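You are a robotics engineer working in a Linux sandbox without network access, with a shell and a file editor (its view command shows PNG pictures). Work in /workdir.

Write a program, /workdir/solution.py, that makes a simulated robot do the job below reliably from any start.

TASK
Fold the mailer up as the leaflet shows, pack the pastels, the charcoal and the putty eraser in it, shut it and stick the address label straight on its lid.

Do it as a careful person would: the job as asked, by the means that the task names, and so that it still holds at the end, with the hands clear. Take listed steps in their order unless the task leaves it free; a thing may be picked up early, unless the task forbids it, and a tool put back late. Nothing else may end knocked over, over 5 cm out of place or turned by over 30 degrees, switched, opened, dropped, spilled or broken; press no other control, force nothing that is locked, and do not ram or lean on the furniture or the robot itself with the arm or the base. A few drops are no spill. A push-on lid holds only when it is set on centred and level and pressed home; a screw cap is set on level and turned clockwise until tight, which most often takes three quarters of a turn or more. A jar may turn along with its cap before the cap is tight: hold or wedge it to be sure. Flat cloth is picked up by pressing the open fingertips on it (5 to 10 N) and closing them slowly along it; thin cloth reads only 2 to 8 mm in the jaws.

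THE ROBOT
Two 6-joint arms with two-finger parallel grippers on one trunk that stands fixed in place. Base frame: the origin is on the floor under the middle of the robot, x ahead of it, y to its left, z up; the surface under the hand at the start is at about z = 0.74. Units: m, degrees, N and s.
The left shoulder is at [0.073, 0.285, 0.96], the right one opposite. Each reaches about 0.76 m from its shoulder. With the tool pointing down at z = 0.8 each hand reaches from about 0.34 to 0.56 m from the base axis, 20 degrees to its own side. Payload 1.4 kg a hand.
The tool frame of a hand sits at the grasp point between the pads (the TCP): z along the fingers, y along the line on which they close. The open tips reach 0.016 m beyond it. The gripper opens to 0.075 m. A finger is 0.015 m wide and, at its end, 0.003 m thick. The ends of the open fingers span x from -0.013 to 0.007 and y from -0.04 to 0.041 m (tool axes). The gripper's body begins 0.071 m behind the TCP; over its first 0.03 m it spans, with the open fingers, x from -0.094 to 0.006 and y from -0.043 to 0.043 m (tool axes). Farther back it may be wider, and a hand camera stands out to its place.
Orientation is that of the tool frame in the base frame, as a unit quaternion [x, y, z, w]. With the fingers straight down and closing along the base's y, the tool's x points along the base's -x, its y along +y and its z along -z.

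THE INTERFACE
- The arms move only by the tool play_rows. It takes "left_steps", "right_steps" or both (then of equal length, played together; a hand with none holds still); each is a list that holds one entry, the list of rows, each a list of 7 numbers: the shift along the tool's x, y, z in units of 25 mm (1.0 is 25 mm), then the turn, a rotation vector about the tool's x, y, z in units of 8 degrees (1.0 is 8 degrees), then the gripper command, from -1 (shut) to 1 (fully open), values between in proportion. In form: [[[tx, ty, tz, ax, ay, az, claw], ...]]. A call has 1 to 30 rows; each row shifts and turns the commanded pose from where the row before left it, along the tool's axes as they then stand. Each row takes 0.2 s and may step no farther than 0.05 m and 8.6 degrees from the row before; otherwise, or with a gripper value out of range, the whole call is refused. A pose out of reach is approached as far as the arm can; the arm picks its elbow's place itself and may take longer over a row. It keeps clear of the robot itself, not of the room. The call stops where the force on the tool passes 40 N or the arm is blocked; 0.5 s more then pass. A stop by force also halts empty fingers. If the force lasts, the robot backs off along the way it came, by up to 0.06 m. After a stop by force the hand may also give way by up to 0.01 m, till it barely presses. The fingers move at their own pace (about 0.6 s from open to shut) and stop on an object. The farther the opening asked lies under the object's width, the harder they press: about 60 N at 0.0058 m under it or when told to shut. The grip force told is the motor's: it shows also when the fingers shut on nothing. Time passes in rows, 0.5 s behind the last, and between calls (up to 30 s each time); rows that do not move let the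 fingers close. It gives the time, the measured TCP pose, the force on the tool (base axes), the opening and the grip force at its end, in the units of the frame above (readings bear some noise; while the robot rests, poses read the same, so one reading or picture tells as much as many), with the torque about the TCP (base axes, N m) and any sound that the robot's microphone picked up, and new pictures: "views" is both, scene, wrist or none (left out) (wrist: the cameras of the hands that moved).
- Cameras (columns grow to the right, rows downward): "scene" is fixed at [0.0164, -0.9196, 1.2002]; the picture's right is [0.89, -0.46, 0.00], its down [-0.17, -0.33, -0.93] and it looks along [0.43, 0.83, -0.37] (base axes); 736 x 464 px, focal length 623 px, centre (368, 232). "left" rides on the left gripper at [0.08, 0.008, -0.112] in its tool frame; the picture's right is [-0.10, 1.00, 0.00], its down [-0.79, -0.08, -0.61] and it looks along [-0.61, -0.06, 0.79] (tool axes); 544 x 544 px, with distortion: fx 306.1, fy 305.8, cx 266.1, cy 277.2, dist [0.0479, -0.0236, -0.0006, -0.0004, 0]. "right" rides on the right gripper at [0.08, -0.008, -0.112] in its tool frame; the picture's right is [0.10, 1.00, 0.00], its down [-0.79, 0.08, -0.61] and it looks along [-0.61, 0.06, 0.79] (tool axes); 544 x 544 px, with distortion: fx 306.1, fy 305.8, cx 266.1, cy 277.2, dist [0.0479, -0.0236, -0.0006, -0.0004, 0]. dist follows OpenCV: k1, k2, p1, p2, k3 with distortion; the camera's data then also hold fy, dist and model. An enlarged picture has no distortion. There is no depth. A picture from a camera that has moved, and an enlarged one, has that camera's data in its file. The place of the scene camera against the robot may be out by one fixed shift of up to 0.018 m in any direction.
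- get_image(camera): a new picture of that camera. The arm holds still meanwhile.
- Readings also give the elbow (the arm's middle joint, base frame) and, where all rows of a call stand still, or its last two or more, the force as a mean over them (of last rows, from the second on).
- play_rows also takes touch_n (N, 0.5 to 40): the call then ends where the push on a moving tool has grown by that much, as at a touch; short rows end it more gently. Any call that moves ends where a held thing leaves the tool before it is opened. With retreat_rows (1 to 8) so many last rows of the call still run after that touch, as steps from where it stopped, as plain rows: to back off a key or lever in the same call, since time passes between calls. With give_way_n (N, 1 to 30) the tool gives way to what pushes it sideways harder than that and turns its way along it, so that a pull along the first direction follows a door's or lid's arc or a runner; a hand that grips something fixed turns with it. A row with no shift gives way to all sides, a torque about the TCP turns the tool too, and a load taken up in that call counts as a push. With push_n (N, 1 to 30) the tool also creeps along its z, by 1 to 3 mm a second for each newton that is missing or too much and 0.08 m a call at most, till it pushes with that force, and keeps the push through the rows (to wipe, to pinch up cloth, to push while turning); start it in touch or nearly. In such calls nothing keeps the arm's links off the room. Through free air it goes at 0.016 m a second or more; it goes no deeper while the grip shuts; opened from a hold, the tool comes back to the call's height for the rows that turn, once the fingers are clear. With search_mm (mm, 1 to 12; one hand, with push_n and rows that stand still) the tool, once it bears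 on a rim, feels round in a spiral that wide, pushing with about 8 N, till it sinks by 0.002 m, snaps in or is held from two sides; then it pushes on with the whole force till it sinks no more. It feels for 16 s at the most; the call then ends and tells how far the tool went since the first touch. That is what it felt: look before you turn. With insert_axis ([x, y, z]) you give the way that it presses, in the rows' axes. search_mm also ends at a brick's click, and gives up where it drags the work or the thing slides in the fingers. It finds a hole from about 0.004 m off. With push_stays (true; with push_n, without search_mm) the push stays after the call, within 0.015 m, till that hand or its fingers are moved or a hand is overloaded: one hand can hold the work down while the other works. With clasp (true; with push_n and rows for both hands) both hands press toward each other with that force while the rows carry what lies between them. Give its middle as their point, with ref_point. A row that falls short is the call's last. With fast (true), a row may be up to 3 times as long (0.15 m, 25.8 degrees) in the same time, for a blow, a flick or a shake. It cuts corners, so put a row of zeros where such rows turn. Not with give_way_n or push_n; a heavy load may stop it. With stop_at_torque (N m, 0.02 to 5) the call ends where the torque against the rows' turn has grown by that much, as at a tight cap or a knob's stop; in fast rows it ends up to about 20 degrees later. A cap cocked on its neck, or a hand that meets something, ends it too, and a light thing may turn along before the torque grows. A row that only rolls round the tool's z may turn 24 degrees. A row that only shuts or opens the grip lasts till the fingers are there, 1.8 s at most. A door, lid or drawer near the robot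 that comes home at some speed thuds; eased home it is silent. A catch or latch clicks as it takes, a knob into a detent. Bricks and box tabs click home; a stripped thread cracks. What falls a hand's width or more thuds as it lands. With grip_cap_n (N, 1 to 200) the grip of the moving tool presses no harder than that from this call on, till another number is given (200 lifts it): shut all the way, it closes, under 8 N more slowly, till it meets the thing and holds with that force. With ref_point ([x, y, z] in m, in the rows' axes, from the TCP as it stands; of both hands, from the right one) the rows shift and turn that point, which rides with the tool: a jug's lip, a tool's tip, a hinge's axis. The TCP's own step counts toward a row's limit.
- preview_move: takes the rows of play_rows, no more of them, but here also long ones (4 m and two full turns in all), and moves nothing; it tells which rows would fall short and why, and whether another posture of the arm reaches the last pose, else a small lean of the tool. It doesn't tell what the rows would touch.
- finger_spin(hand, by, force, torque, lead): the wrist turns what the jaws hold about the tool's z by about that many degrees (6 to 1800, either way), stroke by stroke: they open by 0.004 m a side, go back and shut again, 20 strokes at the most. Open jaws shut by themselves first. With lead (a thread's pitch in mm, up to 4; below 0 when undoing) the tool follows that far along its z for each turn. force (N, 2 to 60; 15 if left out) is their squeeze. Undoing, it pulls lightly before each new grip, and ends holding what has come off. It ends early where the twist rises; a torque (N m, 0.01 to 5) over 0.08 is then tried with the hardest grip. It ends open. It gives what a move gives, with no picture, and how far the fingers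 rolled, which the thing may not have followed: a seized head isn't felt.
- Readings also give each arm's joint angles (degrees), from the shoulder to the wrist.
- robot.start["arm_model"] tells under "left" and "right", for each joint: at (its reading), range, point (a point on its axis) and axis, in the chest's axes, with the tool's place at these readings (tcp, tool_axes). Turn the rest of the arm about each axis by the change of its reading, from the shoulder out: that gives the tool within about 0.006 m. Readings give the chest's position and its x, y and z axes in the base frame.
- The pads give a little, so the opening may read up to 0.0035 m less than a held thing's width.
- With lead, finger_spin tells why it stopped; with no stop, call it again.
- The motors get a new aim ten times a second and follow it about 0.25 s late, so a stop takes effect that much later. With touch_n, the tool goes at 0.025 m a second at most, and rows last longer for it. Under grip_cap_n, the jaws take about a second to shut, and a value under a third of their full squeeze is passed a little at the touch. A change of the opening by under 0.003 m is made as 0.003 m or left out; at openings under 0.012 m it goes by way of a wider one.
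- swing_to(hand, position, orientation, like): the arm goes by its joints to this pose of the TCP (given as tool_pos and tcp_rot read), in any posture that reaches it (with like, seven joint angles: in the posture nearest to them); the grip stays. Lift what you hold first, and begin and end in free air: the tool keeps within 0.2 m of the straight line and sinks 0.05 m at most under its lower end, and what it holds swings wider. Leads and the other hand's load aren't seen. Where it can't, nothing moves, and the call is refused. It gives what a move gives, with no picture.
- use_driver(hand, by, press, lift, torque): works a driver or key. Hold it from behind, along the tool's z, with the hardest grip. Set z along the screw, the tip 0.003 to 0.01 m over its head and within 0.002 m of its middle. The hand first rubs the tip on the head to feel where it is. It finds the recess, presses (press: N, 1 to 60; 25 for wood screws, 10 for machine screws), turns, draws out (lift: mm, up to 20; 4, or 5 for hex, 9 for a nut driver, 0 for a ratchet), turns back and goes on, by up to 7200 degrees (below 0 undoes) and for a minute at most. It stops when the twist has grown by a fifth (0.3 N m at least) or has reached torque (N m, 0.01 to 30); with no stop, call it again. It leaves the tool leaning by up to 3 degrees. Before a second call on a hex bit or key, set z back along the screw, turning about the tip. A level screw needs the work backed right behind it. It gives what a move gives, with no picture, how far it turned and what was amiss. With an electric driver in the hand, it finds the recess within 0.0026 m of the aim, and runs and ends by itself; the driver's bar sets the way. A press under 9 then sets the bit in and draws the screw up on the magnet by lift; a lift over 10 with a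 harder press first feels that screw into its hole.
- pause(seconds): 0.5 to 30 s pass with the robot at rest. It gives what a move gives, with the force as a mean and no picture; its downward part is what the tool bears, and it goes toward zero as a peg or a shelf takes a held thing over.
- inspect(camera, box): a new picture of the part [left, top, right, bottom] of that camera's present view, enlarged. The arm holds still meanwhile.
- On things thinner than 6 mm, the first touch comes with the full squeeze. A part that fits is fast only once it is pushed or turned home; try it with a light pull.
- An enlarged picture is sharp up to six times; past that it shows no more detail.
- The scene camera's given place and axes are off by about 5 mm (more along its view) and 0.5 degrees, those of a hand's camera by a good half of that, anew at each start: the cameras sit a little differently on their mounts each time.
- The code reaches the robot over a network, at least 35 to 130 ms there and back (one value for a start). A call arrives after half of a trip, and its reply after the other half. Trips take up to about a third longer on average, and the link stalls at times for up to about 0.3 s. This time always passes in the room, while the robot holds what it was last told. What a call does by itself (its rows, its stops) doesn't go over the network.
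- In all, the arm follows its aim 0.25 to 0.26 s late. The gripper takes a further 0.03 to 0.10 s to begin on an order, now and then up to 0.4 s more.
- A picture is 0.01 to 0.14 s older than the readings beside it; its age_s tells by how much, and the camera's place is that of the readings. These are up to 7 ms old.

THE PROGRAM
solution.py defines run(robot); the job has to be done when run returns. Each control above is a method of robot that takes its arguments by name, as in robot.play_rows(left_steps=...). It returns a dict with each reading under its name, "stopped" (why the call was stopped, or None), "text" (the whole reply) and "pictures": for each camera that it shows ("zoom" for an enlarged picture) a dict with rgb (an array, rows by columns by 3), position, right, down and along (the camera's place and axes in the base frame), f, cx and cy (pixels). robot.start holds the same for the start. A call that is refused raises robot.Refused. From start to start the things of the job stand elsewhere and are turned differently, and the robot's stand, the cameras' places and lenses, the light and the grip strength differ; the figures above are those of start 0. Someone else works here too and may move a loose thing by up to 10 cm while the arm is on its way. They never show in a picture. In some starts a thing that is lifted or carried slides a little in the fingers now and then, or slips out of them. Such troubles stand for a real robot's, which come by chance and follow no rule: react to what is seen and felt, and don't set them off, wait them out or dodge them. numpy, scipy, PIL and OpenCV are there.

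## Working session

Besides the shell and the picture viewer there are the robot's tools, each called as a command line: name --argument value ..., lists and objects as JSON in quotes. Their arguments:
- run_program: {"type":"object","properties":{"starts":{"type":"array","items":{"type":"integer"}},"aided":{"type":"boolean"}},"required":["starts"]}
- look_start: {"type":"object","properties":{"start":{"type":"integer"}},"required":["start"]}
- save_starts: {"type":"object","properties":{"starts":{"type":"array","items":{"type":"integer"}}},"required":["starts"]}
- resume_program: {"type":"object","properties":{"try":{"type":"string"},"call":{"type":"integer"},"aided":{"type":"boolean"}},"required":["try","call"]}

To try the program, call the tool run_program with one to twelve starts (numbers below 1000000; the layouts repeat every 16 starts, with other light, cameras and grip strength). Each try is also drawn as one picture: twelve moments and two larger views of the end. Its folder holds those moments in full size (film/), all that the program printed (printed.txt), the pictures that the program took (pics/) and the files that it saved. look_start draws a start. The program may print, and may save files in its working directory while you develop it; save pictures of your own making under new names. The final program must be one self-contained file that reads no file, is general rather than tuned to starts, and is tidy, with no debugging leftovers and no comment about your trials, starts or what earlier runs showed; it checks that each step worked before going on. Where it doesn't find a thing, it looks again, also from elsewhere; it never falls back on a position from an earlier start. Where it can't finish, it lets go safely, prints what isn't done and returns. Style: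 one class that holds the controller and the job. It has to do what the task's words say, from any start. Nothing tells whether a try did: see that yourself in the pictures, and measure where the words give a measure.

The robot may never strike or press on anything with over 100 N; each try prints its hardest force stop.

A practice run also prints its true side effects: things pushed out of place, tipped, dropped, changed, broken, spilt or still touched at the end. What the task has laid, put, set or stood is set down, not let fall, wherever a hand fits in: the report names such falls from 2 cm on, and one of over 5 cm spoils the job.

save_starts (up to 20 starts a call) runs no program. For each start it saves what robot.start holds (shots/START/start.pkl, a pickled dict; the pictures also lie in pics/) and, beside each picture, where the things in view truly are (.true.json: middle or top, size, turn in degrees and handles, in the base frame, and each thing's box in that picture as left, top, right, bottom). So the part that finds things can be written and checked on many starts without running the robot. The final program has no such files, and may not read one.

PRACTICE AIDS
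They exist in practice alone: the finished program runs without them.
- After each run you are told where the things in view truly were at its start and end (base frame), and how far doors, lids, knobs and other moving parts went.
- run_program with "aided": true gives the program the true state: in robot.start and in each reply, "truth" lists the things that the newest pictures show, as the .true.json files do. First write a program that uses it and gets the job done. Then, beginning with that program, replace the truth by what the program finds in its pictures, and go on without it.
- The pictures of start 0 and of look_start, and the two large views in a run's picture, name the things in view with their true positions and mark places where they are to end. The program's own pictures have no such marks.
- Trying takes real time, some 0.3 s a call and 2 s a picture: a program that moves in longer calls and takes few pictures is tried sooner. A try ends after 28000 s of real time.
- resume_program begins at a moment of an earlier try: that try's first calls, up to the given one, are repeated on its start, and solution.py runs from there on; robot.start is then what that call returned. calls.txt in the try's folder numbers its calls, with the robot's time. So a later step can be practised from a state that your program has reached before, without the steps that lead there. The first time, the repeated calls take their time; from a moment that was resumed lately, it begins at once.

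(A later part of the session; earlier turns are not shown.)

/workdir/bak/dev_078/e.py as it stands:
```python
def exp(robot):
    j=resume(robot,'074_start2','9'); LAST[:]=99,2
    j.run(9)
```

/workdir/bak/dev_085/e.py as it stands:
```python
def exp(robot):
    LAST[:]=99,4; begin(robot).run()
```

```bash
cd /workdir && cat dev/fin.py && cat dev/e.py
```

```text
    # ------------------------------------------------------------ the goods

    def present_tray(self):
        """Slides the open mailer to where the right hand can load it."""
        self.home = flat_pose(0.39, np.clip(self.label[1, 3] - 0.355, -0.025, 0), -90)
        self.clamp("left" if self.mailer[1, 3] > 0 else "right")
        self.release(*HANDS)
        self.side_view("right", lid=(-45, 15))

    def grip_for(self, name, top):
        """A grip that the right hand can take: its pose in the frame of the thing's top, and the thing's size along
        and across the fingers."""
        length, width, height = PRINTS[name].size
        for lean in (8, -12) if length < 60 else (8, 0):
            for yaw in (90, 270, 0, 180) if length < 60 else (0, 180):
                grip = hand_at(np.array([PACKING[name][0], 0, 4.5 - height]) * MM, ry(lean) @ down(0))
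                if self.can_reach("right", top @ pose(R=rz(yaw)) @ grip):
                    return yaw, grip, *((width, length) if yaw % 180 else (length, width))
        raise Unfinished(f"the {name} can't be reached")

    def feel_down(self, h, level):
        """Lowers the fingertips until they, or what they hold, touch down at about this level, and takes the load off."""
        low = shifted(self.goal[h], (level - 6 * MM - apply(self.hand(h), POINT)[2]) * UP)
        self.move({h: shifted(low, 18 * MM * UP)}, speed=0.1)
        self.move({h: low}, speed=0.04, rest=1)
        self.move({h: shifted(low, max(apply(self.hand(h), POINT)[2] - level + 6 * MM, 0) * UP)})

    def pick(self, name, top):
        """Takes a thing up by its sides, and tells how it is held."""
        h = "right"
        yaw, grip, length, width = self.grip_for(name, top)
        self.glide({h: shifted(top @ pose(R=rz(yaw)) @ grip, 60 * MM * UP)})
        self.move({h: shifted(self.goal[h], -32 * MM * UP)}, rest=2)
        top = self.sight(h, name, top, least=0.5, reach=20, swing=12)
        require(top is not None, f"the {name} isn't where it was seen")
        around = top @ pose(R=rz(yaw)) @ grip
        self.move({h: shifted(around, 22 * MM * UP)}, jaws=width + 23, rest=1)
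        self.settle(h, self.goal[h], within=1.5 * MM, tries=2)
        self.feel_down(h, BOARD)
        self.move({h: shifted(self.goal[h], 3 * MM * UP)})
        self.jaws(h, 0, grip_cap_n=PACKING[name][1], rest=7)
        self.note(h, 'gripped')
        self.set_down = h, around
        self.move({h: shifted(around, (TABLE + 0.12 - around[2, 3]) * UP)}, speed=0.1)
        return yaw, grip, length, width

    def pack(self, name):
        h, height, (end, row) = "right", PRINTS[name].size[2], PACKING[name][2]
        top = self.search(h, name, GOODS_PLACES + [self.mailer[:2, 3]], BOARD + height * MM)
        if (np.abs(inv(self.mailer) @ top)[:2, 3] < (0.095, 0.06)).all():
            return
        yaw, grip, length, width = self.pick(name, top)
        place = self.mailer @ pose(np.array([end + length / 2, row, 2 + height]) * MM)
        over = shifted(place @ grip, 98 * MM * UP)

        def check_hold():
            require(abs(self.gap(h) / MM - width) < 6, f"the {name} isn't in the fingers")

        check_hold()
        self.glide({h: shifted(over, self.mailer[:3, 0] * (0.28 - (end + length / 2) * MM))})
        check_hold()
        self.move({h: over}, rest=1)
        self.note(h, 'over')
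        check_hold()
        self.set_down = h, place @ grip
        self.settle(h, over, within=1.5 * MM, tries=2)
        self.feel_down(h, TABLE + 9 * MM)
        self.note(h, 'set')
        self.jaws(h, width + 9, grip_cap_n=200, rest=2)
        self.set_down = None
        if name == "charcoal":
            self.nudge_back(h, row - width / 2)
        self.lift_off(h, height=130)
        self.side_view(h, lid=(-45, 15))
        self.glide({h: self.facing((95, -25, 275), (15, 0, 20))}, jaws=75, rest=2)
        require(self.sight(h, name, place @ pose(R=rz(yaw)), least=0.45, reach=36, swing=15) is not None,
                f"the {name} isn't seen in the mailer")

    def nudge_back(self, h, face):
        """Slides what has been set down to the back wall, which leaves the front of the floor free."""
        R = ry(8) @ down(0)
        self.move({h: shifted(self.goal[h], 25 * MM * UP)})
        self.move({h: self.at((0, face - 12, 32), R)}, jaws=0, rest=2)
        self.move({h: [self.at((0, face - 12, 9), R), self.at((0, 22, 9), R)]}, speed=0.04, rest=1)
        self.note(h, 'nudged')
        self.move({h: self.at((0, 0, 20), R)})

    # ------------------------------------------------------------ the label

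    def find_label(self):
        places = LABEL_PLACES if self.label is None else [self.label[:2, 3]] + LABEL_PLACES
        self.label = self.search("left", "label", places, FEEDER, swing=24)

    def take_label(self):
        """Pinches the end that overhangs the feeder and lifts the label off."""
        def by(y, z):
            return self.label @ hand_at(np.array([-4, y, z]) * MM, ON_LABEL, CORNER)

        self.find_label()
        self.glide({"left": by(-65, 60)}, jaws=40)
        self.move({"left": [by(-58, 22), by(-39, 3)]}, speed=0.06, rest=1)
        self.settle("left", by(-39, 3), within=1.5 * MM, tries=2)
        self.set_down = "left", by(-38, 14)
        self.move({"left": [by(-39, 5), by(-38, 11)]}, jaws=[18, 0], speed=0.01, rest=3)
        self.move({"left": [by(-36, 35), by(-20, 80), by(-20, 125)]}, speed=0.05)

    def lay_label(self):
        """Measures how the label hangs in the fingers, sets its far edge on the lid and lays it down from there."""
        def holding(y, z):
            return self.at((7, y, 72 + z), ON_LABEL, CORNER)

        hanging = inv(holding(0, 0)) @ self.mailer @ pose(np.array([11, 0, 72]) * MM, rx(-54.5))
        self.glide({"left": holding(-25, 125)})
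        self.move({"left": holding(-25, 92)}, speed=0.06, rest=3)
        slip = fit_label(self.look("right"), self.hand("left") @ hanging)
        require(slip is not None, "the label isn't in the fingers")
        self.say('slip', slip[:2, 3] / MM, yaw_of(slip))
        mend = hanging @ inv(slip) @ inv(hanging)
        self.move({"left": holding(6.5, 92) @ mend}, speed=0.06, rest=1)
        self.move({"left": [holding(y, z) @ mend for y, z in LAYING]}, speed=0.03, rest=1)
        self.set_down = None
        self.note("left", 'laid', CORNER)
        R = rx(5) @ ry(28) @ down(0)
        self.glide({"right": self.at((50, 30, 125), R)}, jaws=0)
        self.dab((5, 30), R)
        self.jaws("left", 16, rest=3)
        self.move({"left": [holding(-67, 18) @ mend, holding(-73, 70) @ mend]}, speed=0.04)
        self.park("left")
        self.lift_off("right", height=90)

    def dab(self, spot, R):
        z = 72 + 0.04 * spot[1] + 7 * abs(R[2, 0])
        self.move({"right": self.at((*spot, z + 12), R)}, speed=0.1)
        self.move({"right": [self.at((*spot, z - 1), R), self.pressing("right", (*spot, z), R, -9 * UP)]}, speed=0.05, rest=1)

    def label_on_lid(self):
        self.glide({"right": self.facing((200, 20, 260), (13, 10, 85))}, jaws=75, rest=2)
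        self.tried(self.locate, "right")
        return self.sight("right", "label", self.mailer @ pose(72 * MM * UP), least=0.3, reach=40, swing=30)

    def stick_label(self):
        self.home = flat_pose(0.39, 0.04, -102)
        self.slide_home(75, 74, within=14)
        if self.label_on_lid() is None:
            self.take_label()
            self.lay_label()

    def press_label(self):
        """Presses the label on from its far end to its near one, and checks how it lies."""
        R = rx(8) @ ry(12) @ down(0)
        self.glide({"right": self.at((11, 40, 100), R)}, jaws=0)
        for y in np.linspace(47.5, -47.5, 6):
            for x in (11, -13, 35):
                self.dab((x, y), R)
                self.move({"right": shifted(self.hand("right"), 10 * MM * UP)})
            self.note("right", 'dab')
        self.lift_off("right", height=150)
        label = self.label_on_lid()
        require(label is not None, "the label isn't seen on the lid")
        self.say('on lid', (inv(self.mailer) @ label)[:2, 3] / MM, yaw_of(inv(self.mailer) @ label))
        require(abs(yaw_of(inv(self.mailer) @ label)) < 8, "the label lies askew")
        self.park("right")

    # ------------------------------------------------------------ the whole job

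    def stand_back(self, h):
        """Opens a hand a little and takes it up and away, leaning it as the arm's reach asks."""
        self.withdraw(h, opening=self.gap(h) / MM + 12, by=15)
        R = (inv(self.mailer) @ self.hand(h))[:3, :3]
        point = (self.tip(h) - 50 * R[:, 2]) * (1, 1, 0) + 175 * UP
        goals = [self.at(point, rx(lean) @ R) for lean in (0, 15, 30)]
        self.glide({h: max(goals, key=lambda T: min(any_inverse(self.chain[h], self.errors[h], T)[1], 3))})

    def let_go(self, keep=()):
        """Sets down what a hand carries and takes the hands clear, but for one that has a panel to `keep`."""
        if self.set_down:
            (h, T), self.set_down = self.set_down, None
            self.move({h: [shifted(T, max(0.0, self.goal[h][2, 3] - T[2, 3]) * UP), T]}, speed=0.08)
        for h in sorted(HANDS, key=lambda h: h in self.holding):
            if h not in self.holding and np.abs(self.aimed[h] - PARKED).max() > 1 and self.tip(h)[2] < 165:
                self.stand_back(h)
            if self.holding.get(h) not in keep or not MM < self.gap(h) < 9 * MM:
                self.release(h)

    def look_again(self, creases):
        """Finds the mailer anew, and how the creases that were last worked on stand."""
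        doubt = {name: (-45, 125) for name in creases if name not in self.locked}
        for h in HANDS if any(name.endswith("L") for name in creases) else HANDS[::-1]:
            if h not in self.holding:
                if self.tried(self.side_view, h, **doubt):
                    return
                self.park(h)

    def tried(self, action, *args, **options):
        try:
            action(*args, **options)
            return True
        except (Unfinished, self.robot.Refused) as trouble:
            print("Trouble:", trouble)
            self.troubled(trouble)
            return False

    def attempt(self, step, creases):
        for keep in (("front", "lid"), ("front", "lid"), (), ()):
            if self.tried(step):
                return True
            if self.mailer is not None:
                if not self.tried(self.let_go, keep):
                    self.tried(self.let_go)
                self.tried(self.look_again, creases)
        return False

    def steps(self):
        """The job: each step's name, its method and the creases that it works on."""
        h, g = HANDS if self.home is None or self.label[1, 3] > min(0.355, self.label[0, 3]) else HANDS[::-1]
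        H, G = h[0].upper(), g[0].upper()
        return [("find the mailer", self.survey, []),
                ("lay the blank square", self.square_up, []),
                ("fold up the front wall", partial(self.front_wall, h), ["front"]),
                ("fold in one front ear", partial(self.front_ear, g), ["front", "fear" + G]),
                ("fold in the other front ear", partial(self.front_ear, h), ["front", "fear" + H]),
                ("fold up the back wall", partial(self.back_wall, h), ["back", "lid"]),
                ("roll in one side", partial(self.side, h), ["back", "lid", "outer" + H, "inner" + H]),
                ("roll in the other side", partial(self.side, g), ["outer" + G, "inner" + G]),
                ("set the mailer ready", self.present_tray, ["lid"]),
                *[(f"pack the {name}", partial(self.pack, name), ["lid"]) for name in PACKING],
                ("fold the tuck flap", self.fold_tuck, ["lid", "tuck"]),
                ("fold the right wing", partial(self.fold_wing, "right"), ["lid", "wingR"]),
                ("fold the left wing", partial(self.fold_wing, "left"), ["lid", "wingL"]),
                ("shut the lid", self.shut, ["lid", "tuck"]),
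                ("lay the label on the lid", self.stick_label, []),
                ("press the label on", self.press_label, [])]

    def run(self, first=0):
        for i in range(first, len(self.steps())):
            name, step, creases = self.steps()[i]
            self.starting(i, name)
            if not self.attempt(step, creases):
                print("Not done:", "; ".join(name for name, _, _ in self.steps()[i:]))
                return
        print("The mailer is folded, packed, shut and labelled.")
def exp(robot):
    j=resume(robot,'085_start9','1'); LAST[:]=2,0
    out={}
    for L in ((.298,.33),(.288,.33),(.298,.38),(.288,.38)):
        lab=flat_pose(*L,-90,FEEDER)
        for p,r in ((46,-15),(46,-30),(46,-40),(46,-48),(40,-30),(40,-40),(52,-30),(52,-40)):
            R=rx(p)@ry(r)@down(0)
            for y,z in ((-20,125),(-50,50),(-65,60),(-58,22),(-50,14),(-39,3)):
                out[L,p,r,y,z]=preview(j,'left',[lab@hand_at(np.array([-4,y,z])*MM,R,CORNER)])
    pickle.dump(out,open('pv.pkl','wb'))
    j.run(1)
```

```bash
cd /workdir && cat dev/ctl.py && cat dev/dbg.py
```

```text
# ---------------------------------------------------------------- the job

PARKED = np.array([-8, 4, 101, 73, 90, -8.0])
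SURVEY = np.array([(0, 21, 103, 67, 51, -8), (27, -18, 144, -1, 81, 26), (72, 7, 120, 52, 134, -43),
                   (57, 53, 52, 76, 104, -74), (63, 38, 62, 78, 130, 66)], float)
# Where the mailer is sought, from where it should be: shifts (mm) and a turn.
GUESSES = [(0, 0, 0), (0, -10, -4), (0, -10, 4), (0, 12, 0), (70, 0, 0), (-70, 0, 0), (0, 70, 0), (0, -70, 0),
           (0, 25, 25), (0, 25, -25), (60, 60, 0), (-60, 60, 0), (60, -60, 0), (-60, -60, 0)]
POINT = np.array([0, 0, TIP])
UP = np.array([0, 0, 1.0])
# The ways of the fingertips that work on a side: their place across the mailer and above the table (mm), the hand's
# lean, the opening (mm), the push across and up (N), and the angles of the outer wall, the wall's top and the inner wall.
RAISING = np.array([
    (215, 7, 2, 72, 0, 0, 0, 0, 15), (207, 8, 4, 72, -2.5, 0, 0, 0, 16), (203, 25, 13, 64, -3, 1, 0, 3, 22),
    (195, 44, 25, 54, -3, 1, 2, 7, 31), (181, 59, 32, 46, -2.5, 1, 8, 10, 35), (163, 79, 30, 44, -2, 1, 20, 10, 37),
    (136, 100, 20, 44, -2.5, 1, 40, 10, 36), (105, 112, 10, 44, -2.5, 1, 61, 8, 32), (82, 115, 5, 44, -2.5, 0, 76, 7, 29),
    (135, 105, 20, 50, 0, 0, 53, 1, 19), (188, 90, 34, 50, 0, 0, 33, 0, 22)], float)
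CREASING = np.array([
    (152, 39, 35, 36, 0, 0, 33, 0, 22), (152, 39, 35, 0, 0, 0, 34, 15, 5), (157, 31, 14, 0, 2, -3, 31, 43, 2),
    (161, 22, -7, 0, 2, -4, 18, 77, 2), (163, 12, -28, 0, 1.5, -4, 6, 96, 16), (145, 48, -10, 0, 0, 0, 42, 57, 1),
    (145, 48, -10, 30, 0, 0, 31, 50, 18), (138, 95, -10, 40, 0, 0, 31, 50, 18), (140, 145, 0, 50, 0, 0, 31, 50, 18)], float)
ROLLING = np.array([
    (200, 120, 30, 60, 0, 0, 31, 50, 18), (195, 78, 30, 60, 0, 0, 31, 50, 18), (140, 64, 30, 60, -2, 0, 51, 73, 24),
    (105, 70, 28, 54, -3, -1, 73, 72, 23), (86, 62, 25, 44, -3, -3, 82, 77, 26), (84, 48, 16, 38, -3, -4, 88, 92, 33),
    (85, 33, 6, 34, -2, -3, 90, 95, 48), (87, 16, 0, 32, -1, 0, 90, 92, 66)], float)
WING_CORNER = np.array([141, 243, 0]) * MM
OVER_SIDE = rx(20) @ down(-90)
SIDE_HOME = {"fear": 89.6, "bear": 89.6, "outer": 89.6, "top": 86, "inner": 93}
LID_GRIP = {h: grip_on("lid", (s * 76, 184), (-s * 0.77, -0.64), (s, 0)) for h, s in SIDE.items()}
ON_LABEL = rx(46) @ ry(-30) @ down(0)
CORNER = np.array([-7.5 * MM, 0, TIP])
# The way of the fingertips that lay the label down: their place along the lid and above it (mm).
LAYING = [(6.5, 77), (-4, 66), (-13, 54), (-20, 40), (-23, 27), (-25, 16)]
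BOARD, FEEDER = TABLE + 8 * MM, TABLE + 75 * MM
GOODS_PLACES = [(0.42, -0.34), (0.3, -0.34), (0.52, -0.34), (0.42, -0.48), (0.3, -0.48), (0.42, -0.22)]
LABEL_PLACES = [(0.39, 0.38), (0.3, 0.36), (0.47, 0.4), (0.36, 0.5), (0.36, 0.25)]
# For each of the goods: how far from its middle it is gripped (mm), with what force (N), and where in the mailer
# its left end is set down (mm).
PACKING = {"charcoal": (10, 10, (-63, 8)), "pastels": (18, 10, (-73, -7)), "putty eraser": (0, 6, (30, -7))}


class Unfinished(Exception):
    """A step has not had its effect."""


def require(condition, trouble):
    if not condition:
        raise Unfinished(trouble)


class Job:
    def __init__(self, robot):
        self.robot = robot
        self.reply = robot.start
        chest = np.array(robot.start["chest position"])
        self.chain = {h: make_chain(robot.start["arm_model"][h], chest) for h in HANDS}
        self.errors = {h: ERROR_MEAN.copy() for h in HANDS}
        self.mount = dict(MOUNTS)
        self.heading = {h: np.zeros(6) for h in HANDS}
        self.opening = {h: 75 for h in HANDS}
        self.command, self.aimed, self.goal = {}, {}, {}
        self.resync()
        self.adrift = set()
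        self.mailer = self.home = self.label = self.carrier = self.clamping = self.pin = self.set_down = None
        self.angles = dict.fromkeys(list(PANELS)[1:], 0.0)
        self.locked = set()
        self.holding = {}
        self.clicks = 0

    # ------------------------------------------------------------ readings

    def joints(self, h):
        return np.array(self.reply[h + "_joint angles"])[JOINTS]

    def read_pose(self, h):
        return pose(self.reply[h + "_tool_pos"], Rotation.from_quat(self.reply[h + "_tcp_rot"]).as_matrix())

    def gap(self, h):
        return self.reply[h + "_finger_gap"]

    def force(self, h):
        return np.array(self.reply[h + "_wrist_force"])

    def hand(self, h):
        """Where the hand truly is."""
        q, chain = self.joints(h), self.chain[h]
        return self.read_pose(h) @ inv(forward(chain, q)[0]) @ self.posed(h, q - PLAY * self.heading[h])

    def posed(self, h, q):
        return true_forward(self.chain[h], self.errors[h], q)

    def tip(self, h, local=POINT):
        """A point of the hand in the mailer's frame, in millimetres."""
        return apply(inv(self.mailer) @ self.hand(h), local) / MM

    def take(self, reply):
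        before = {h: self.joints(h) for h in HANDS}
        self.reply = reply
        self.clicks += reply["text"].count("click")
        for h in HANDS:
            moved = self.joints(h) - before[h]
            self.heading[h] = np.clip(self.heading[h] + moved / 0.15 * (np.abs(moved) > 0.15), -1, 1)
        if self.carrier:
            h, grip = self.carrier
            T = self.hand(h) @ grip
            self.mailer = flat_pose(T[0, 3], T[1, 3], yaw_of(T))

    def attach(self, h):
        """From now on the mailer is taken to move with this hand."""
        self.carrier = h, inv(self.hand(h)) @ self.mailer

    def aim_at(self, h, q):
        self.command[h], self.aimed[h], self.goal[h] = forward(self.chain[h], q)[0], q, self.posed(h, q)

    def resync(self):
        for h in HANDS:
            self.command[h], self.aimed[h], self.goal[h] = self.read_pose(h), self.joints(h), self.hand(h)

    # ------------------------------------------------------------ motion

    def at(self, point, R, local=POINT):
        """The hand's pose with its point `local` on `point` (mm) and turned by R, both in the mailer's frame."""
        return self.mailer @ hand_at(np.array(point, float) * MM, R, local)

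    def posture(self, h, goal):
        q, margin = any_inverse(self.chain[h], self.errors[h], goal)
        if margin < 0.5:
            raise Unfinished(f"the {h} hand can't reach {np.round(goal[:3, 3], 3)}: {np.round(q)}")
        return q

    def pressing(self, h, point, R, force, local=POINT, moment=(0, 0, 0)):
        """As `at`, but so far beyond that the soft joints push there with `force` and twist with `moment`."""
        q = self.posture(h, self.at(point, R, local))
        T, points, axes = forward(self.chain[h], q)
        M = self.mailer[:3, :3]
        torque = np.cross(axes, apply(T, local) - points) @ M @ force + axes @ M @ moment
        return self.posed(h, q + np.degrees(torque / STIFFNESS))

    def move(self, paths, speed=0.15, rest=0, jaws=None, halts=3, **options):
        """Takes each hand through its poses, in step with the other; `jaws` is the opening (mm), or one for each pose."""
        paths = {h: [p] if isinstance(p, np.ndarray) else list(p) for h, p in paths.items()}
        legs = max(map(len, paths.values()))
        paths = {h: [self.goal[h]] + p + p[-1:] * (legs - len(p)) for h, p in paths.items()}
        goals, marks = {h: [] for h in paths}, []
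        for i in range(legs):
            steps = [untwist(inv(p[i]) @ p[i + 1]) for p in paths.values()]
            n = max(max(np.linalg.norm(s[:3]) / (0.2 * speed), np.degrees(np.linalg.norm(s[3:])) / 7.5) for s in steps)
            n = max(1, int(np.ceil(n - 1e-6)))
            marks.append(n + (marks[-1] if marks else -1))
            for h, p in paths.items():
                goals[h] += [blend(p[i], p[i + 1], k / n) for k in range(1, n)] + [p[i + 1]]
        goals = {h: g + g[-1:] * rest for h, g in goals.items()}
        openings = {h: np.interp(range(len(g)), marks, np.broadcast_to(self.opening[h] if jaws is None else jaws, legs))
                    for h, g in goals.items()}
        postures = {h: self.plan(h, g) for h, g in goals.items()}
        count = marks[-1] + 1 + rest
        for i in range(0, count, 30):
            rows = {h + "_steps": [self.rows(h, q[i:i + 30], openings[h][i:i + 30])] for h, q in postures.items()}
            self.take(self.robot.play_rows(**rows, **options))
            halt = re.search(r"(?:stopped in|the arm can:) rows? (\d+)", self.reply["text"])
            done = i + int(halt[1]) if halt else min(i + 30, count)
            for h in goals:
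                self.aim_at(h, postures[h][done - 1])
                self.opening[h] = openings[h][done - 1]
            if halt or self.reply["stopped"]:
                self.after_halt(goals)
                require(halts, "an arm is halted time and again")
                if done < count:
                    self.move({h: g[done:] for h, g in goals.items()}, speed, halts=halts - 1,
                              jaws=None if jaws is None else openings[h][done:], **options)
                return

    def after_halt(self, moving):
        """Readies the hands to take up a move that has ended early, unless an arm has met something."""
        stopped, idle = self.reply["stopped"], {h: self.goal[h] for h in HANDS if h not in moving}
        self.adrift.update(HANDS if stopped else moving)
        if stopped:
            self.resync()
            require("left the tool" in stopped, stopped)
            if idle:
                self.move(idle, speed=0.05, halts=1)
        else:
            short = re.search(r"short by ([\d.]+) m and ([\d.]+) deg", self.reply["text"])
            require(short and float(short[1]) < 0.012 and float(short[2]) < 6, "an arm fell short of its aim")

    def plan(self, h, goals):
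        postures = [self.aimed[h]]
        for goal in goals:
            q, margin = inverse(self.chain[h], self.errors[h], goal, postures[-1])
            require(margin > 0.3, f"the {h} hand can't reach {np.round(goal[:3, 3], 3)}")
            postures.append(q)
        return postures[1:]

    def rows(self, h, postures, openings):
        poses = [self.command[h]] + [forward(self.chain[h], q)[0] for q in postures]
        steps = [untwist(inv(a) @ b) for a, b in zip(poses, poses[1:])]
        return [np.r_[step[:3] / 0.025, np.degrees(step[3:]) / 8, np.clip(opening / 37.5 - 1, -1, 1)].tolist()
                for step, opening in zip(steps, openings)]

    def glide(self, goals, **options):
        """Takes each hand by its joints to a pose or a posture."""
        ends = {h: g if g.ndim == 1 else self.posture(h, g) for h, g in goals.items()}
        n = max(int(np.abs(q - self.aimed[h]).max() / 4.5) + 1 for h, q in ends.items())
        return self.move({h: [self.posed(h, k) for k in np.linspace(self.aimed[h], q, n + 1)[1:]]
                          for h, q in ends.items()}, speed=0.24, **options)

    def can_reach(self, h, goal):
        q, margin = any_inverse(self.chain[h], self.errors[h], goal)
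        if margin < 4:
            return False
        rows = self.rows(h, np.linspace(self.aimed[h], q, 9)[1:], [75] * 8)
        return "short" not in self.robot.preview_move(**{h + "_steps": [rows]})["text"]

    def jaws(self, h, opening, **options):
        self.move({h: self.goal[h]}, jaws=opening, **options)

    def rise(self, *hands, height=0.94):
        self.move({h: shifted(self.goal[h], (0, 0, max(0.0, height - self.goal[h][2, 3]))) for h in hands})

    def park(self, *hands):
        """Takes the hands out of the way, where one that has been halted gets an exact aim again."""
        away = {h: PARKED for h in hands if np.abs(self.aimed[h] - PARKED).max() > 1}
        if away:
            self.glide(away)
        for h in sorted(self.adrift.intersection(hands)):
            T = self.command[h]
            self.take(self.robot.swing_to(hand=h, position=T[:3, 3].tolist(), like=self.reply[h + "_joint angles"],
                                          orientation=Rotation.from_matrix(T[:3, :3]).as_quat().tolist()))
            self.adrift.remove(h)

    def settle(self, h, goal, within=1.0 * MM, tries=3, local=POINT):
        """Shifts the command until the fingertips rest at `goal`."""
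        for _ in range(tries):
            miss = apply(goal, local) - apply(self.hand(h), local)
            if np.linalg.norm(miss) < within:
                break
            self.move({h: shifted(self.goal[h], miss)}, rest=1)

    # ------------------------------------------------------------ seeing

    def look(self, h):
        view = make_view(self.robot.get_image(camera=h)["pictures"][h])
        view.hand, view.gap, view.q = h, self.gap(h), self.joints(h) - PLAY * self.heading[h]
        view.slip = view.T @ inv(MOUNTS[h]) @ inv(forward(self.chain[h], self.joints(h))[0])
        view.T = view.slip @ self.posed(h, view.q) @ self.mount[h]
        hide(view, [apply(inv(self.mount[h]), hull) for hull in hand_hulls(view.gap)], 6)
        g = OTHER[h]
        joints = forward(self.chain[g], self.joints(g))[1]
        links = [(self.hand(g), hull) for hull in hand_hulls(self.gap(g)) + WRIST_HULLS]
        links += [(np.eye(4), np.vstack([joints[i] + BALL, joints[i + 1] + BALL])) for i in (2, 3)]
        hide(view, [apply(inv(view.T) @ T, hull) for T, hull in links], 8)
        return view

    def facing(self, eye, target, frame=None):
        """The hand's pose that shows `target` from `eye` (mm) in the part of the picture that the fingers leave free."""
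        R = aim(np.subtract(target, eye), -UP) @ ry(15)
        return (self.mailer if frame is None else frame) @ hand_at(np.multiply(eye, MM), R, MOUNTS["left"][:3, 3] * (1, 0, 1))

    def locate(self, h, **doubt):
        """Learns the mailer's place and shape from the hand's camera; the named creases may stand anywhere in a range."""
        view, best = self.look(h), None
        loose = [name for name, angle in self.angles.items() if abs(angle) > 3 and name not in self.locked]
        for x, y, yaw in GUESSES:
            far = np.hypot(x, y) > 20
            if best and (far or best.share > 0.75):
                break
            fit = fit_mailer(view, self.mailer @ flat_pose(x * MM, y * MM, yaw, 0), self.angles, doubt, loose)
            if fit and fit.share > (best.share if best else 0.6 if far else 0.45):
                best = fit
        self.seen(view, best, doubt)
        require(best, "the mailer isn't seen where it was")
        self.mailer, self.angles = best.mailer, best.angles
        if self.carrier:
            self.attach(self.carrier[0])

    def side_view(self, h, **doubt):
        self.glide({h: self.facing((SIDE[h] * 260, -110, 270), (SIDE[h] * 90, 0, 35))}, rest=2)
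        self.locate(h, **doubt)

    def sight(self, h, name, near, least=0.68, **search):
        """The pose of a thing's top, if the hand's camera shows it in the plane of `near`."""
        top, score = find_print(self.look(h), name, near, **search)
        self.sighted(name, top, score)
        return top if score > least else None

    def search(self, h, name, places, level, **search):
        """Looks down at one place after another until a thing shows."""
        for x, y in places:
            near = flat_pose(x, y, -90, level)
            self.glide({h: self.facing((0, (0.26 - x) * 700, (1.05 - level) / MM), (0, 0, 0), near)}, jaws=75, rest=2)
            top = self.sight(h, name, near, **search)
            if top is not None:
                return top
        raise Unfinished(f"the {name} can't be found")

    def survey(self):
        """Looks at the flat blank from many postures to learn where it and the hands truly are."""
        views = []
        self.rise(*HANDS)
        self.park(*HANDS)
        for h in HANDS:
            for i, q in enumerate(SURVEY):
                self.glide({h: q}, jaws=0 if i == 3 else 75, rest=2)
                view = self.look(h)
                view.blank, view.information, share = fit_blank(view, find_blank(view)[0])
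                self.say(h[0] + '%.2f' % share)
                if share > 0.7:
                    views.append(view)
            self.park(h)
            require(sum(view.hand == h for view in views) > 2, f"the {h} hand's camera doesn't show the blank")
        misfit = self.calibrate(views)
        self.say('misfit', np.round(misfit, 1))
        require(misfit.max() < 12, "the pictures of the blank don't agree")

    def calibrate(self, views):
        """Fits the arms' errors and the blank's place to the pictures of the flat blank."""
        n = len(ERROR_MEAN)
        for h in HANDS:
            self.mount[h] = fit_mount(h, [v for v in views if v.hand == h])
        noise = np.diag(np.array([0.4 * MM] * 3 + [0.002] * 3) ** 2)
        roots = [np.linalg.inv(np.linalg.cholesky(9 * np.linalg.inv(v.information) + noise)) for v in views]

        def residual(x):
            parts = []
            for v, root in zip(views, roots):
                errors = x[:n] if v.hand == "left" else x[n:2 * n]
                camera = v.slip @ true_forward(self.chain[v.hand], errors, v.q) @ self.mount[v.hand]
                parts.append(root @ untwist(inv(camera) @ flat_pose(*x[-3:]) @ inv(v.blank)))
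            return np.concatenate(parts)

        seen = views[-1].T @ views[-1].blank
        place = [seen[0, 3], seen[1, 3], yaw_of(seen)]
        x = prior = np.r_[ERROR_MEAN, ERROR_MEAN, place]
        spread = np.r_[ERROR_SPREAD, ERROR_SPREAD, 0.1, 0.1, 20]
        for scale in (200, 20, 4):
            x, _, r = solve(residual, x, prior, spread, scale, sigma=1, rounds=2)
        self.errors, self.mailer = {"left": x[:n], "right": x[n:2 * n]}, flat_pose(*x[-3:])
        for h in HANDS:
            self.goal[h] = self.posed(h, self.aimed[h])
        return np.abs(r).reshape(-1, 6).max(1)

import pickle, os, time, traceback, glob
np.set_printoptions(precision=3, suppress=True, linewidth=200)
LOG=open('log.txt','w')
def log(*a): print(*a,file=LOG,flush=True)
SHORT={'front wall':'front','back wall':'back','lid':'lid','tuck flap':'tuck'}
for _s,_t in(('left','L'),('right','R')):
    for _a,_b in(('front ear','fear'),('back ear','bear'),('outer wall','outer'),('wall top','top'),('inner wall','inner'),('lid wing','wing')): SHORT[f'{_s} {_a}']=_b+_t
def fm(v,n=1): return ','.join(f'{x:.{n}f}' for x in v)
LAST=[99,99]; SNAP={}; PEEK={}; STEP={}; STOP=[]
class Counted:
    def __init__(s,robot,n=0): s.r=robot; s.n=n; s.start=robot.start; s.Refused=robot.Refused; s.truth=robot.start.get('truth',[])
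    def __getattr__(s,k):
        def f(**kw):
            s.n+=1
            r=getattr(s.r,k)(**kw)
            if 'truth' in r: s.truth=r['truth']
            if k!='preview_move':
                ex=[l for l in r['text'].split('\n') if not l.startswith(('left_','right_','chest','t:','left joints','right joints','taken')) and 'times; it has' not in l and 'stops so far' not in l and l.strip()]
                if ex or r['stopped']: log('   #',s.n,k,r['stopped'] or '',' | '.join(ex)[:260])
            elif 'short' in r['text']: log('   #',s.n,'preview',r['text'][-230:].replace('\n',' '))
            return r
        return f
class Dbg(Job):
    def ck(s,tag):
        d={k:v for k,v in s.__dict__.items() if k!='robot'}; d['reply']={k:v for k,v in s.reply.items() if k!='pictures'}
        pickle.dump((s.robot.n,d),open(f'ck_{tag}.pkl','wb'))
    def note(s,h,tag,local=(0,0,TIP)):
        s.show(h,tag,local); s.ck('c%d'%s.robot.n)
        if tag in PEEK:
            for g in HANDS:
                v=s.look(g); s.seen(v,fit_mailer(v,s.mailer,s.angles,PEEK[tag],['wingL','wingR']),PEEK[tag])
        if tag in SNAP: s.snap(*SNAP.pop(tag))
        if tag in STOP: raise SystemError(tag)
    def starting(s,i,name):
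        log('=====',i,name,'call',s.robot.n,'t',s.reply['t'],time.strftime('%H:%M:%S')); s.ck(str(i))
        if i>=LAST[0]: raise SystemError('last')
    def troubled(s,e):
        log(s.robot.n,'TROUBLE',str(e)[:160],[f"{f.name}:{f.lineno}" for f in traceback.extract_tb(e.__traceback__)][1:]); LAST[1]-=1
        if LAST[1]<0: raise SystemError('troubles')
    def say(s,*a): log(s.robot.n,*a)
    def sighted(s,name,T,score):
        t=thing(s,name); log(s.robot.n,'SIGHT',name,'%.2f'%score,fm([*T[:2,3]*1000,yaw_of(T)],0),t and 'true '+fm([*np.array(t['centre'])*1000,t['yaw'],t['tilt']],0))
    def seen(s,view,fit,doubt):
        tr=s.ang(); m=s.tm()
        d=dict(view.__dict__); d.pop('votes',0)
        pickle.dump(dict(view={k:(v.astype('f2') if k in('colour','chroma','teal','grey') else v) for k,v in d.items()},mailer=s.mailer,angles=dict(s.angles),doubt=doubt,true=tr,tm=m),open(f'view_{s.robot.n:03d}.pkl','wb'))
        if not fit: log(s.robot.n,'SEE',view.hand[0],'no fit'); return
        mv=inv(s.mailer)@fit.mailer; e=inv(s.tpose())@fit.mailer if m else np.eye(4)
        log(s.robot.n,'SEE',view.hand[0],'%.2f/%d'%(fit.share,sum(fit.shown.values())),'mv',fm([*mv[:2,3]*1000,yaw_of(mv)]),'err',fm([*e[:2,3]*1000,yaw_of(e)],0),' '.join(f"{k}={v:.0f}"+(f"({tr[k]:.0f})" if k in tr and abs(tr[k]-v)>2 else '') for k,v in fit.angles.items() if k in doubt or (k in tr and abs(tr[k]-v)>3)))
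    def turning(s,paths,states,**o):
        n=STEP.get(len(states),0) if len(states[0])==3 else 0
        if not n: return Job.turning(s,paths,states,**o)
        for i in range(0,len(states),n):
            Job.turning(s,{h:p[i:i+n] for h,p in paths.items()},states[i:i+n],**{k:(v[i:i+n] if isinstance(v,list) else v) for k,v in o.items()})
            h=list(paths)[0]; s.note(h,'st%d'%(i//n),(0,SIDE[h]*s.gap(h)/2,TIP))
            if 'st%d'%(i//n) in STOP: raise Unfinished('stop')
    def tpose(s):
        m=s.tm(); return flat_pose(m['centre'][0],m['centre'][1],m['yaw'])
    def follow(s):
        "truth-aided update of mailer pose and angles"
        s.take(s.robot.play_rows(left_steps=[[[0,0,0,0,0,0,s.opening['left']/37.5-1]]],views='scene'))
        T=s.tpose()
        if 'off' not in s.__dict__: s.off=s.mailer@inv(T)
        s.mailer=s.off@T; s.angles.update(s.ang())
    def ang(s):
        return {SHORT[t['name'][7:]]:t['now'] for t in s.robot.truth if 'moves' in t and t['name'][7:] in SHORT}
    def tm(s):
        for t in s.robot.truth:
            if t['name']=='mailer': return t
    def mm(s,m):
        if not m: return ''
        t=f"M({m['centre'][0]},{m['centre'][1]},{m['centre'][2]},{m['yaw']},t{m['tilt']}) "
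        if t==s.__dict__.get('_m'): return ''
        s._m=t; return t
    def tr(s):
        m=s.tm(); old=s.__dict__.setdefault('_a',{}); new={k:v for k,v in sorted(s.ang().items()) if abs(v-old.get(k,0))>0.7}; old.update(new)
        return s.mm(m)+' '.join(f'{k}={v:.0f}' for k,v in new.items())
    def show(s,h,tag='',local=(0,0,TIP)):
        T=s.hand(h); M=inv(s.mailer); p=apply(M@T,local)*1000; g=apply(M@s.goal[h],local)*1000
        log(s.robot.n,tag,h[0],'p',fm(p),'d',fm(g-p,0),'F',fm(M[:3,:3]@s.force(h),0),'g%.0f'%(s.gap(h)*1000),s.tr())
    def snap(s,at=(0,0,0.04),w=0.16):
        sc=s.scene; v=apply(s.mailer,at)-sc['position']; z=v@sc['along']; c=np.array([v@sc['right'],v@sc['down']])/z*sc['f']+[sc['cx'],sc['cy']]; k=w*sc['f']/z
        s.robot.inspect(camera='scene',box=[int(max(0,c[0]-k*1.58)),int(max(0,c[1]-k)),int(min(736,c[0]+k*1.58)),int(min(464,c[1]+k))]); log(s.robot.n,'snap',s.tr())
def begin(robot,ck=None):
    if ck is None:
        j=Dbg(Counted(robot)); j.scene={k:v for k,v in robot.start['pictures']['scene'].items() if k!='rgb'}; return j
    n,d=pickle.load(open(glob.glob(f'/workdir/runs/{ck[0]}*/ck_{ck[1]}.pkl')[0],'rb')); j=Dbg.__new__(Dbg); j.carrier=None; j.adrift=set(); j.__dict__.update(d); j.robot=Counted(robot,n); return j
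def run(robot):
    try: exp(robot)
    except Exception as e: log("EXC",repr(e)[:200],[f"{f.name}:{f.lineno}" for f in traceback.extract_tb(e.__traceback__)][1:])
def ori(az,tx=0,ty=0):
    "mailer-frame orientation: camera side toward azimuth az, then top leaned by tx toward +x, ty toward +y"
    z=-unit([np.tan(np.radians(tx)),np.tan(np.radians(ty)),1]); ax=np.cross((0,0,-1),z); n=np.linalg.norm(ax)
    R=aim((0,0,-1),(np.cos(np.radians(az)),np.sin(np.radians(az)),0))
    return (turn(ax/n,np.degrees(np.arcsin(n))) if n>1e-9 else np.eye(3))@R
def wz(j,h,local=POINT,w=50):
    c=apply(inv(j.mount[h]),local); u,v=c[:2]/c[2]*306+(266,277)
    j.robot.inspect(camera=h,box=[int(max(0,u-w)),int(max(0,v-w)),int(min(544,u+w)),int(min(544,v+w))])
def cheat(j):
    m=j.tm(); j.mailer=flat_pose(m['centre'][0],m['centre'][1],m['yaw'])
def cs(t): return np.cos(np.radians(t)),np.sin(np.radians(t))
def refind(j,h):
    v=j.look(h); T,H,share=fit_blank(v,j.mailer); T=v.T@T; j.mailer=flat_pose(T[0,3],T[1,3],yaw_of(T)); log('refind %.2f'%share,fm(T[:3,3]*1000),'%.1f'%yaw_of(T),j.tr())
def thing(j,name):
    for t in j.robot.truth:
        if t['name']==name: return t
def lab(j,tag,name='label'):
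    t=thing(j,name); log(j.robot.n,tag,t and {k:v for k,v in t.items() if k not in('name','box')})
def preview(j,h,Ts):
    q,m=any_inverse(j.chain[h],j.errors[h],Ts[0])
    if m<1: return 'ik'
    qs=list(np.linspace(j.aimed[h],q,11)[1:])
    for T in Ts[1:]: qs.append(inverse(j.chain[h],j.errors[h],T,qs[-1])[0])
    t=j.robot.r.preview_move(**{h+'_steps':[j.rows(h,qs,[40]*len(qs))]})['text']
    return t

def resume(robot,*ck):
    j=begin(robot,ck); j.robot.truth=robot.start.get('truth',[]); return j
```

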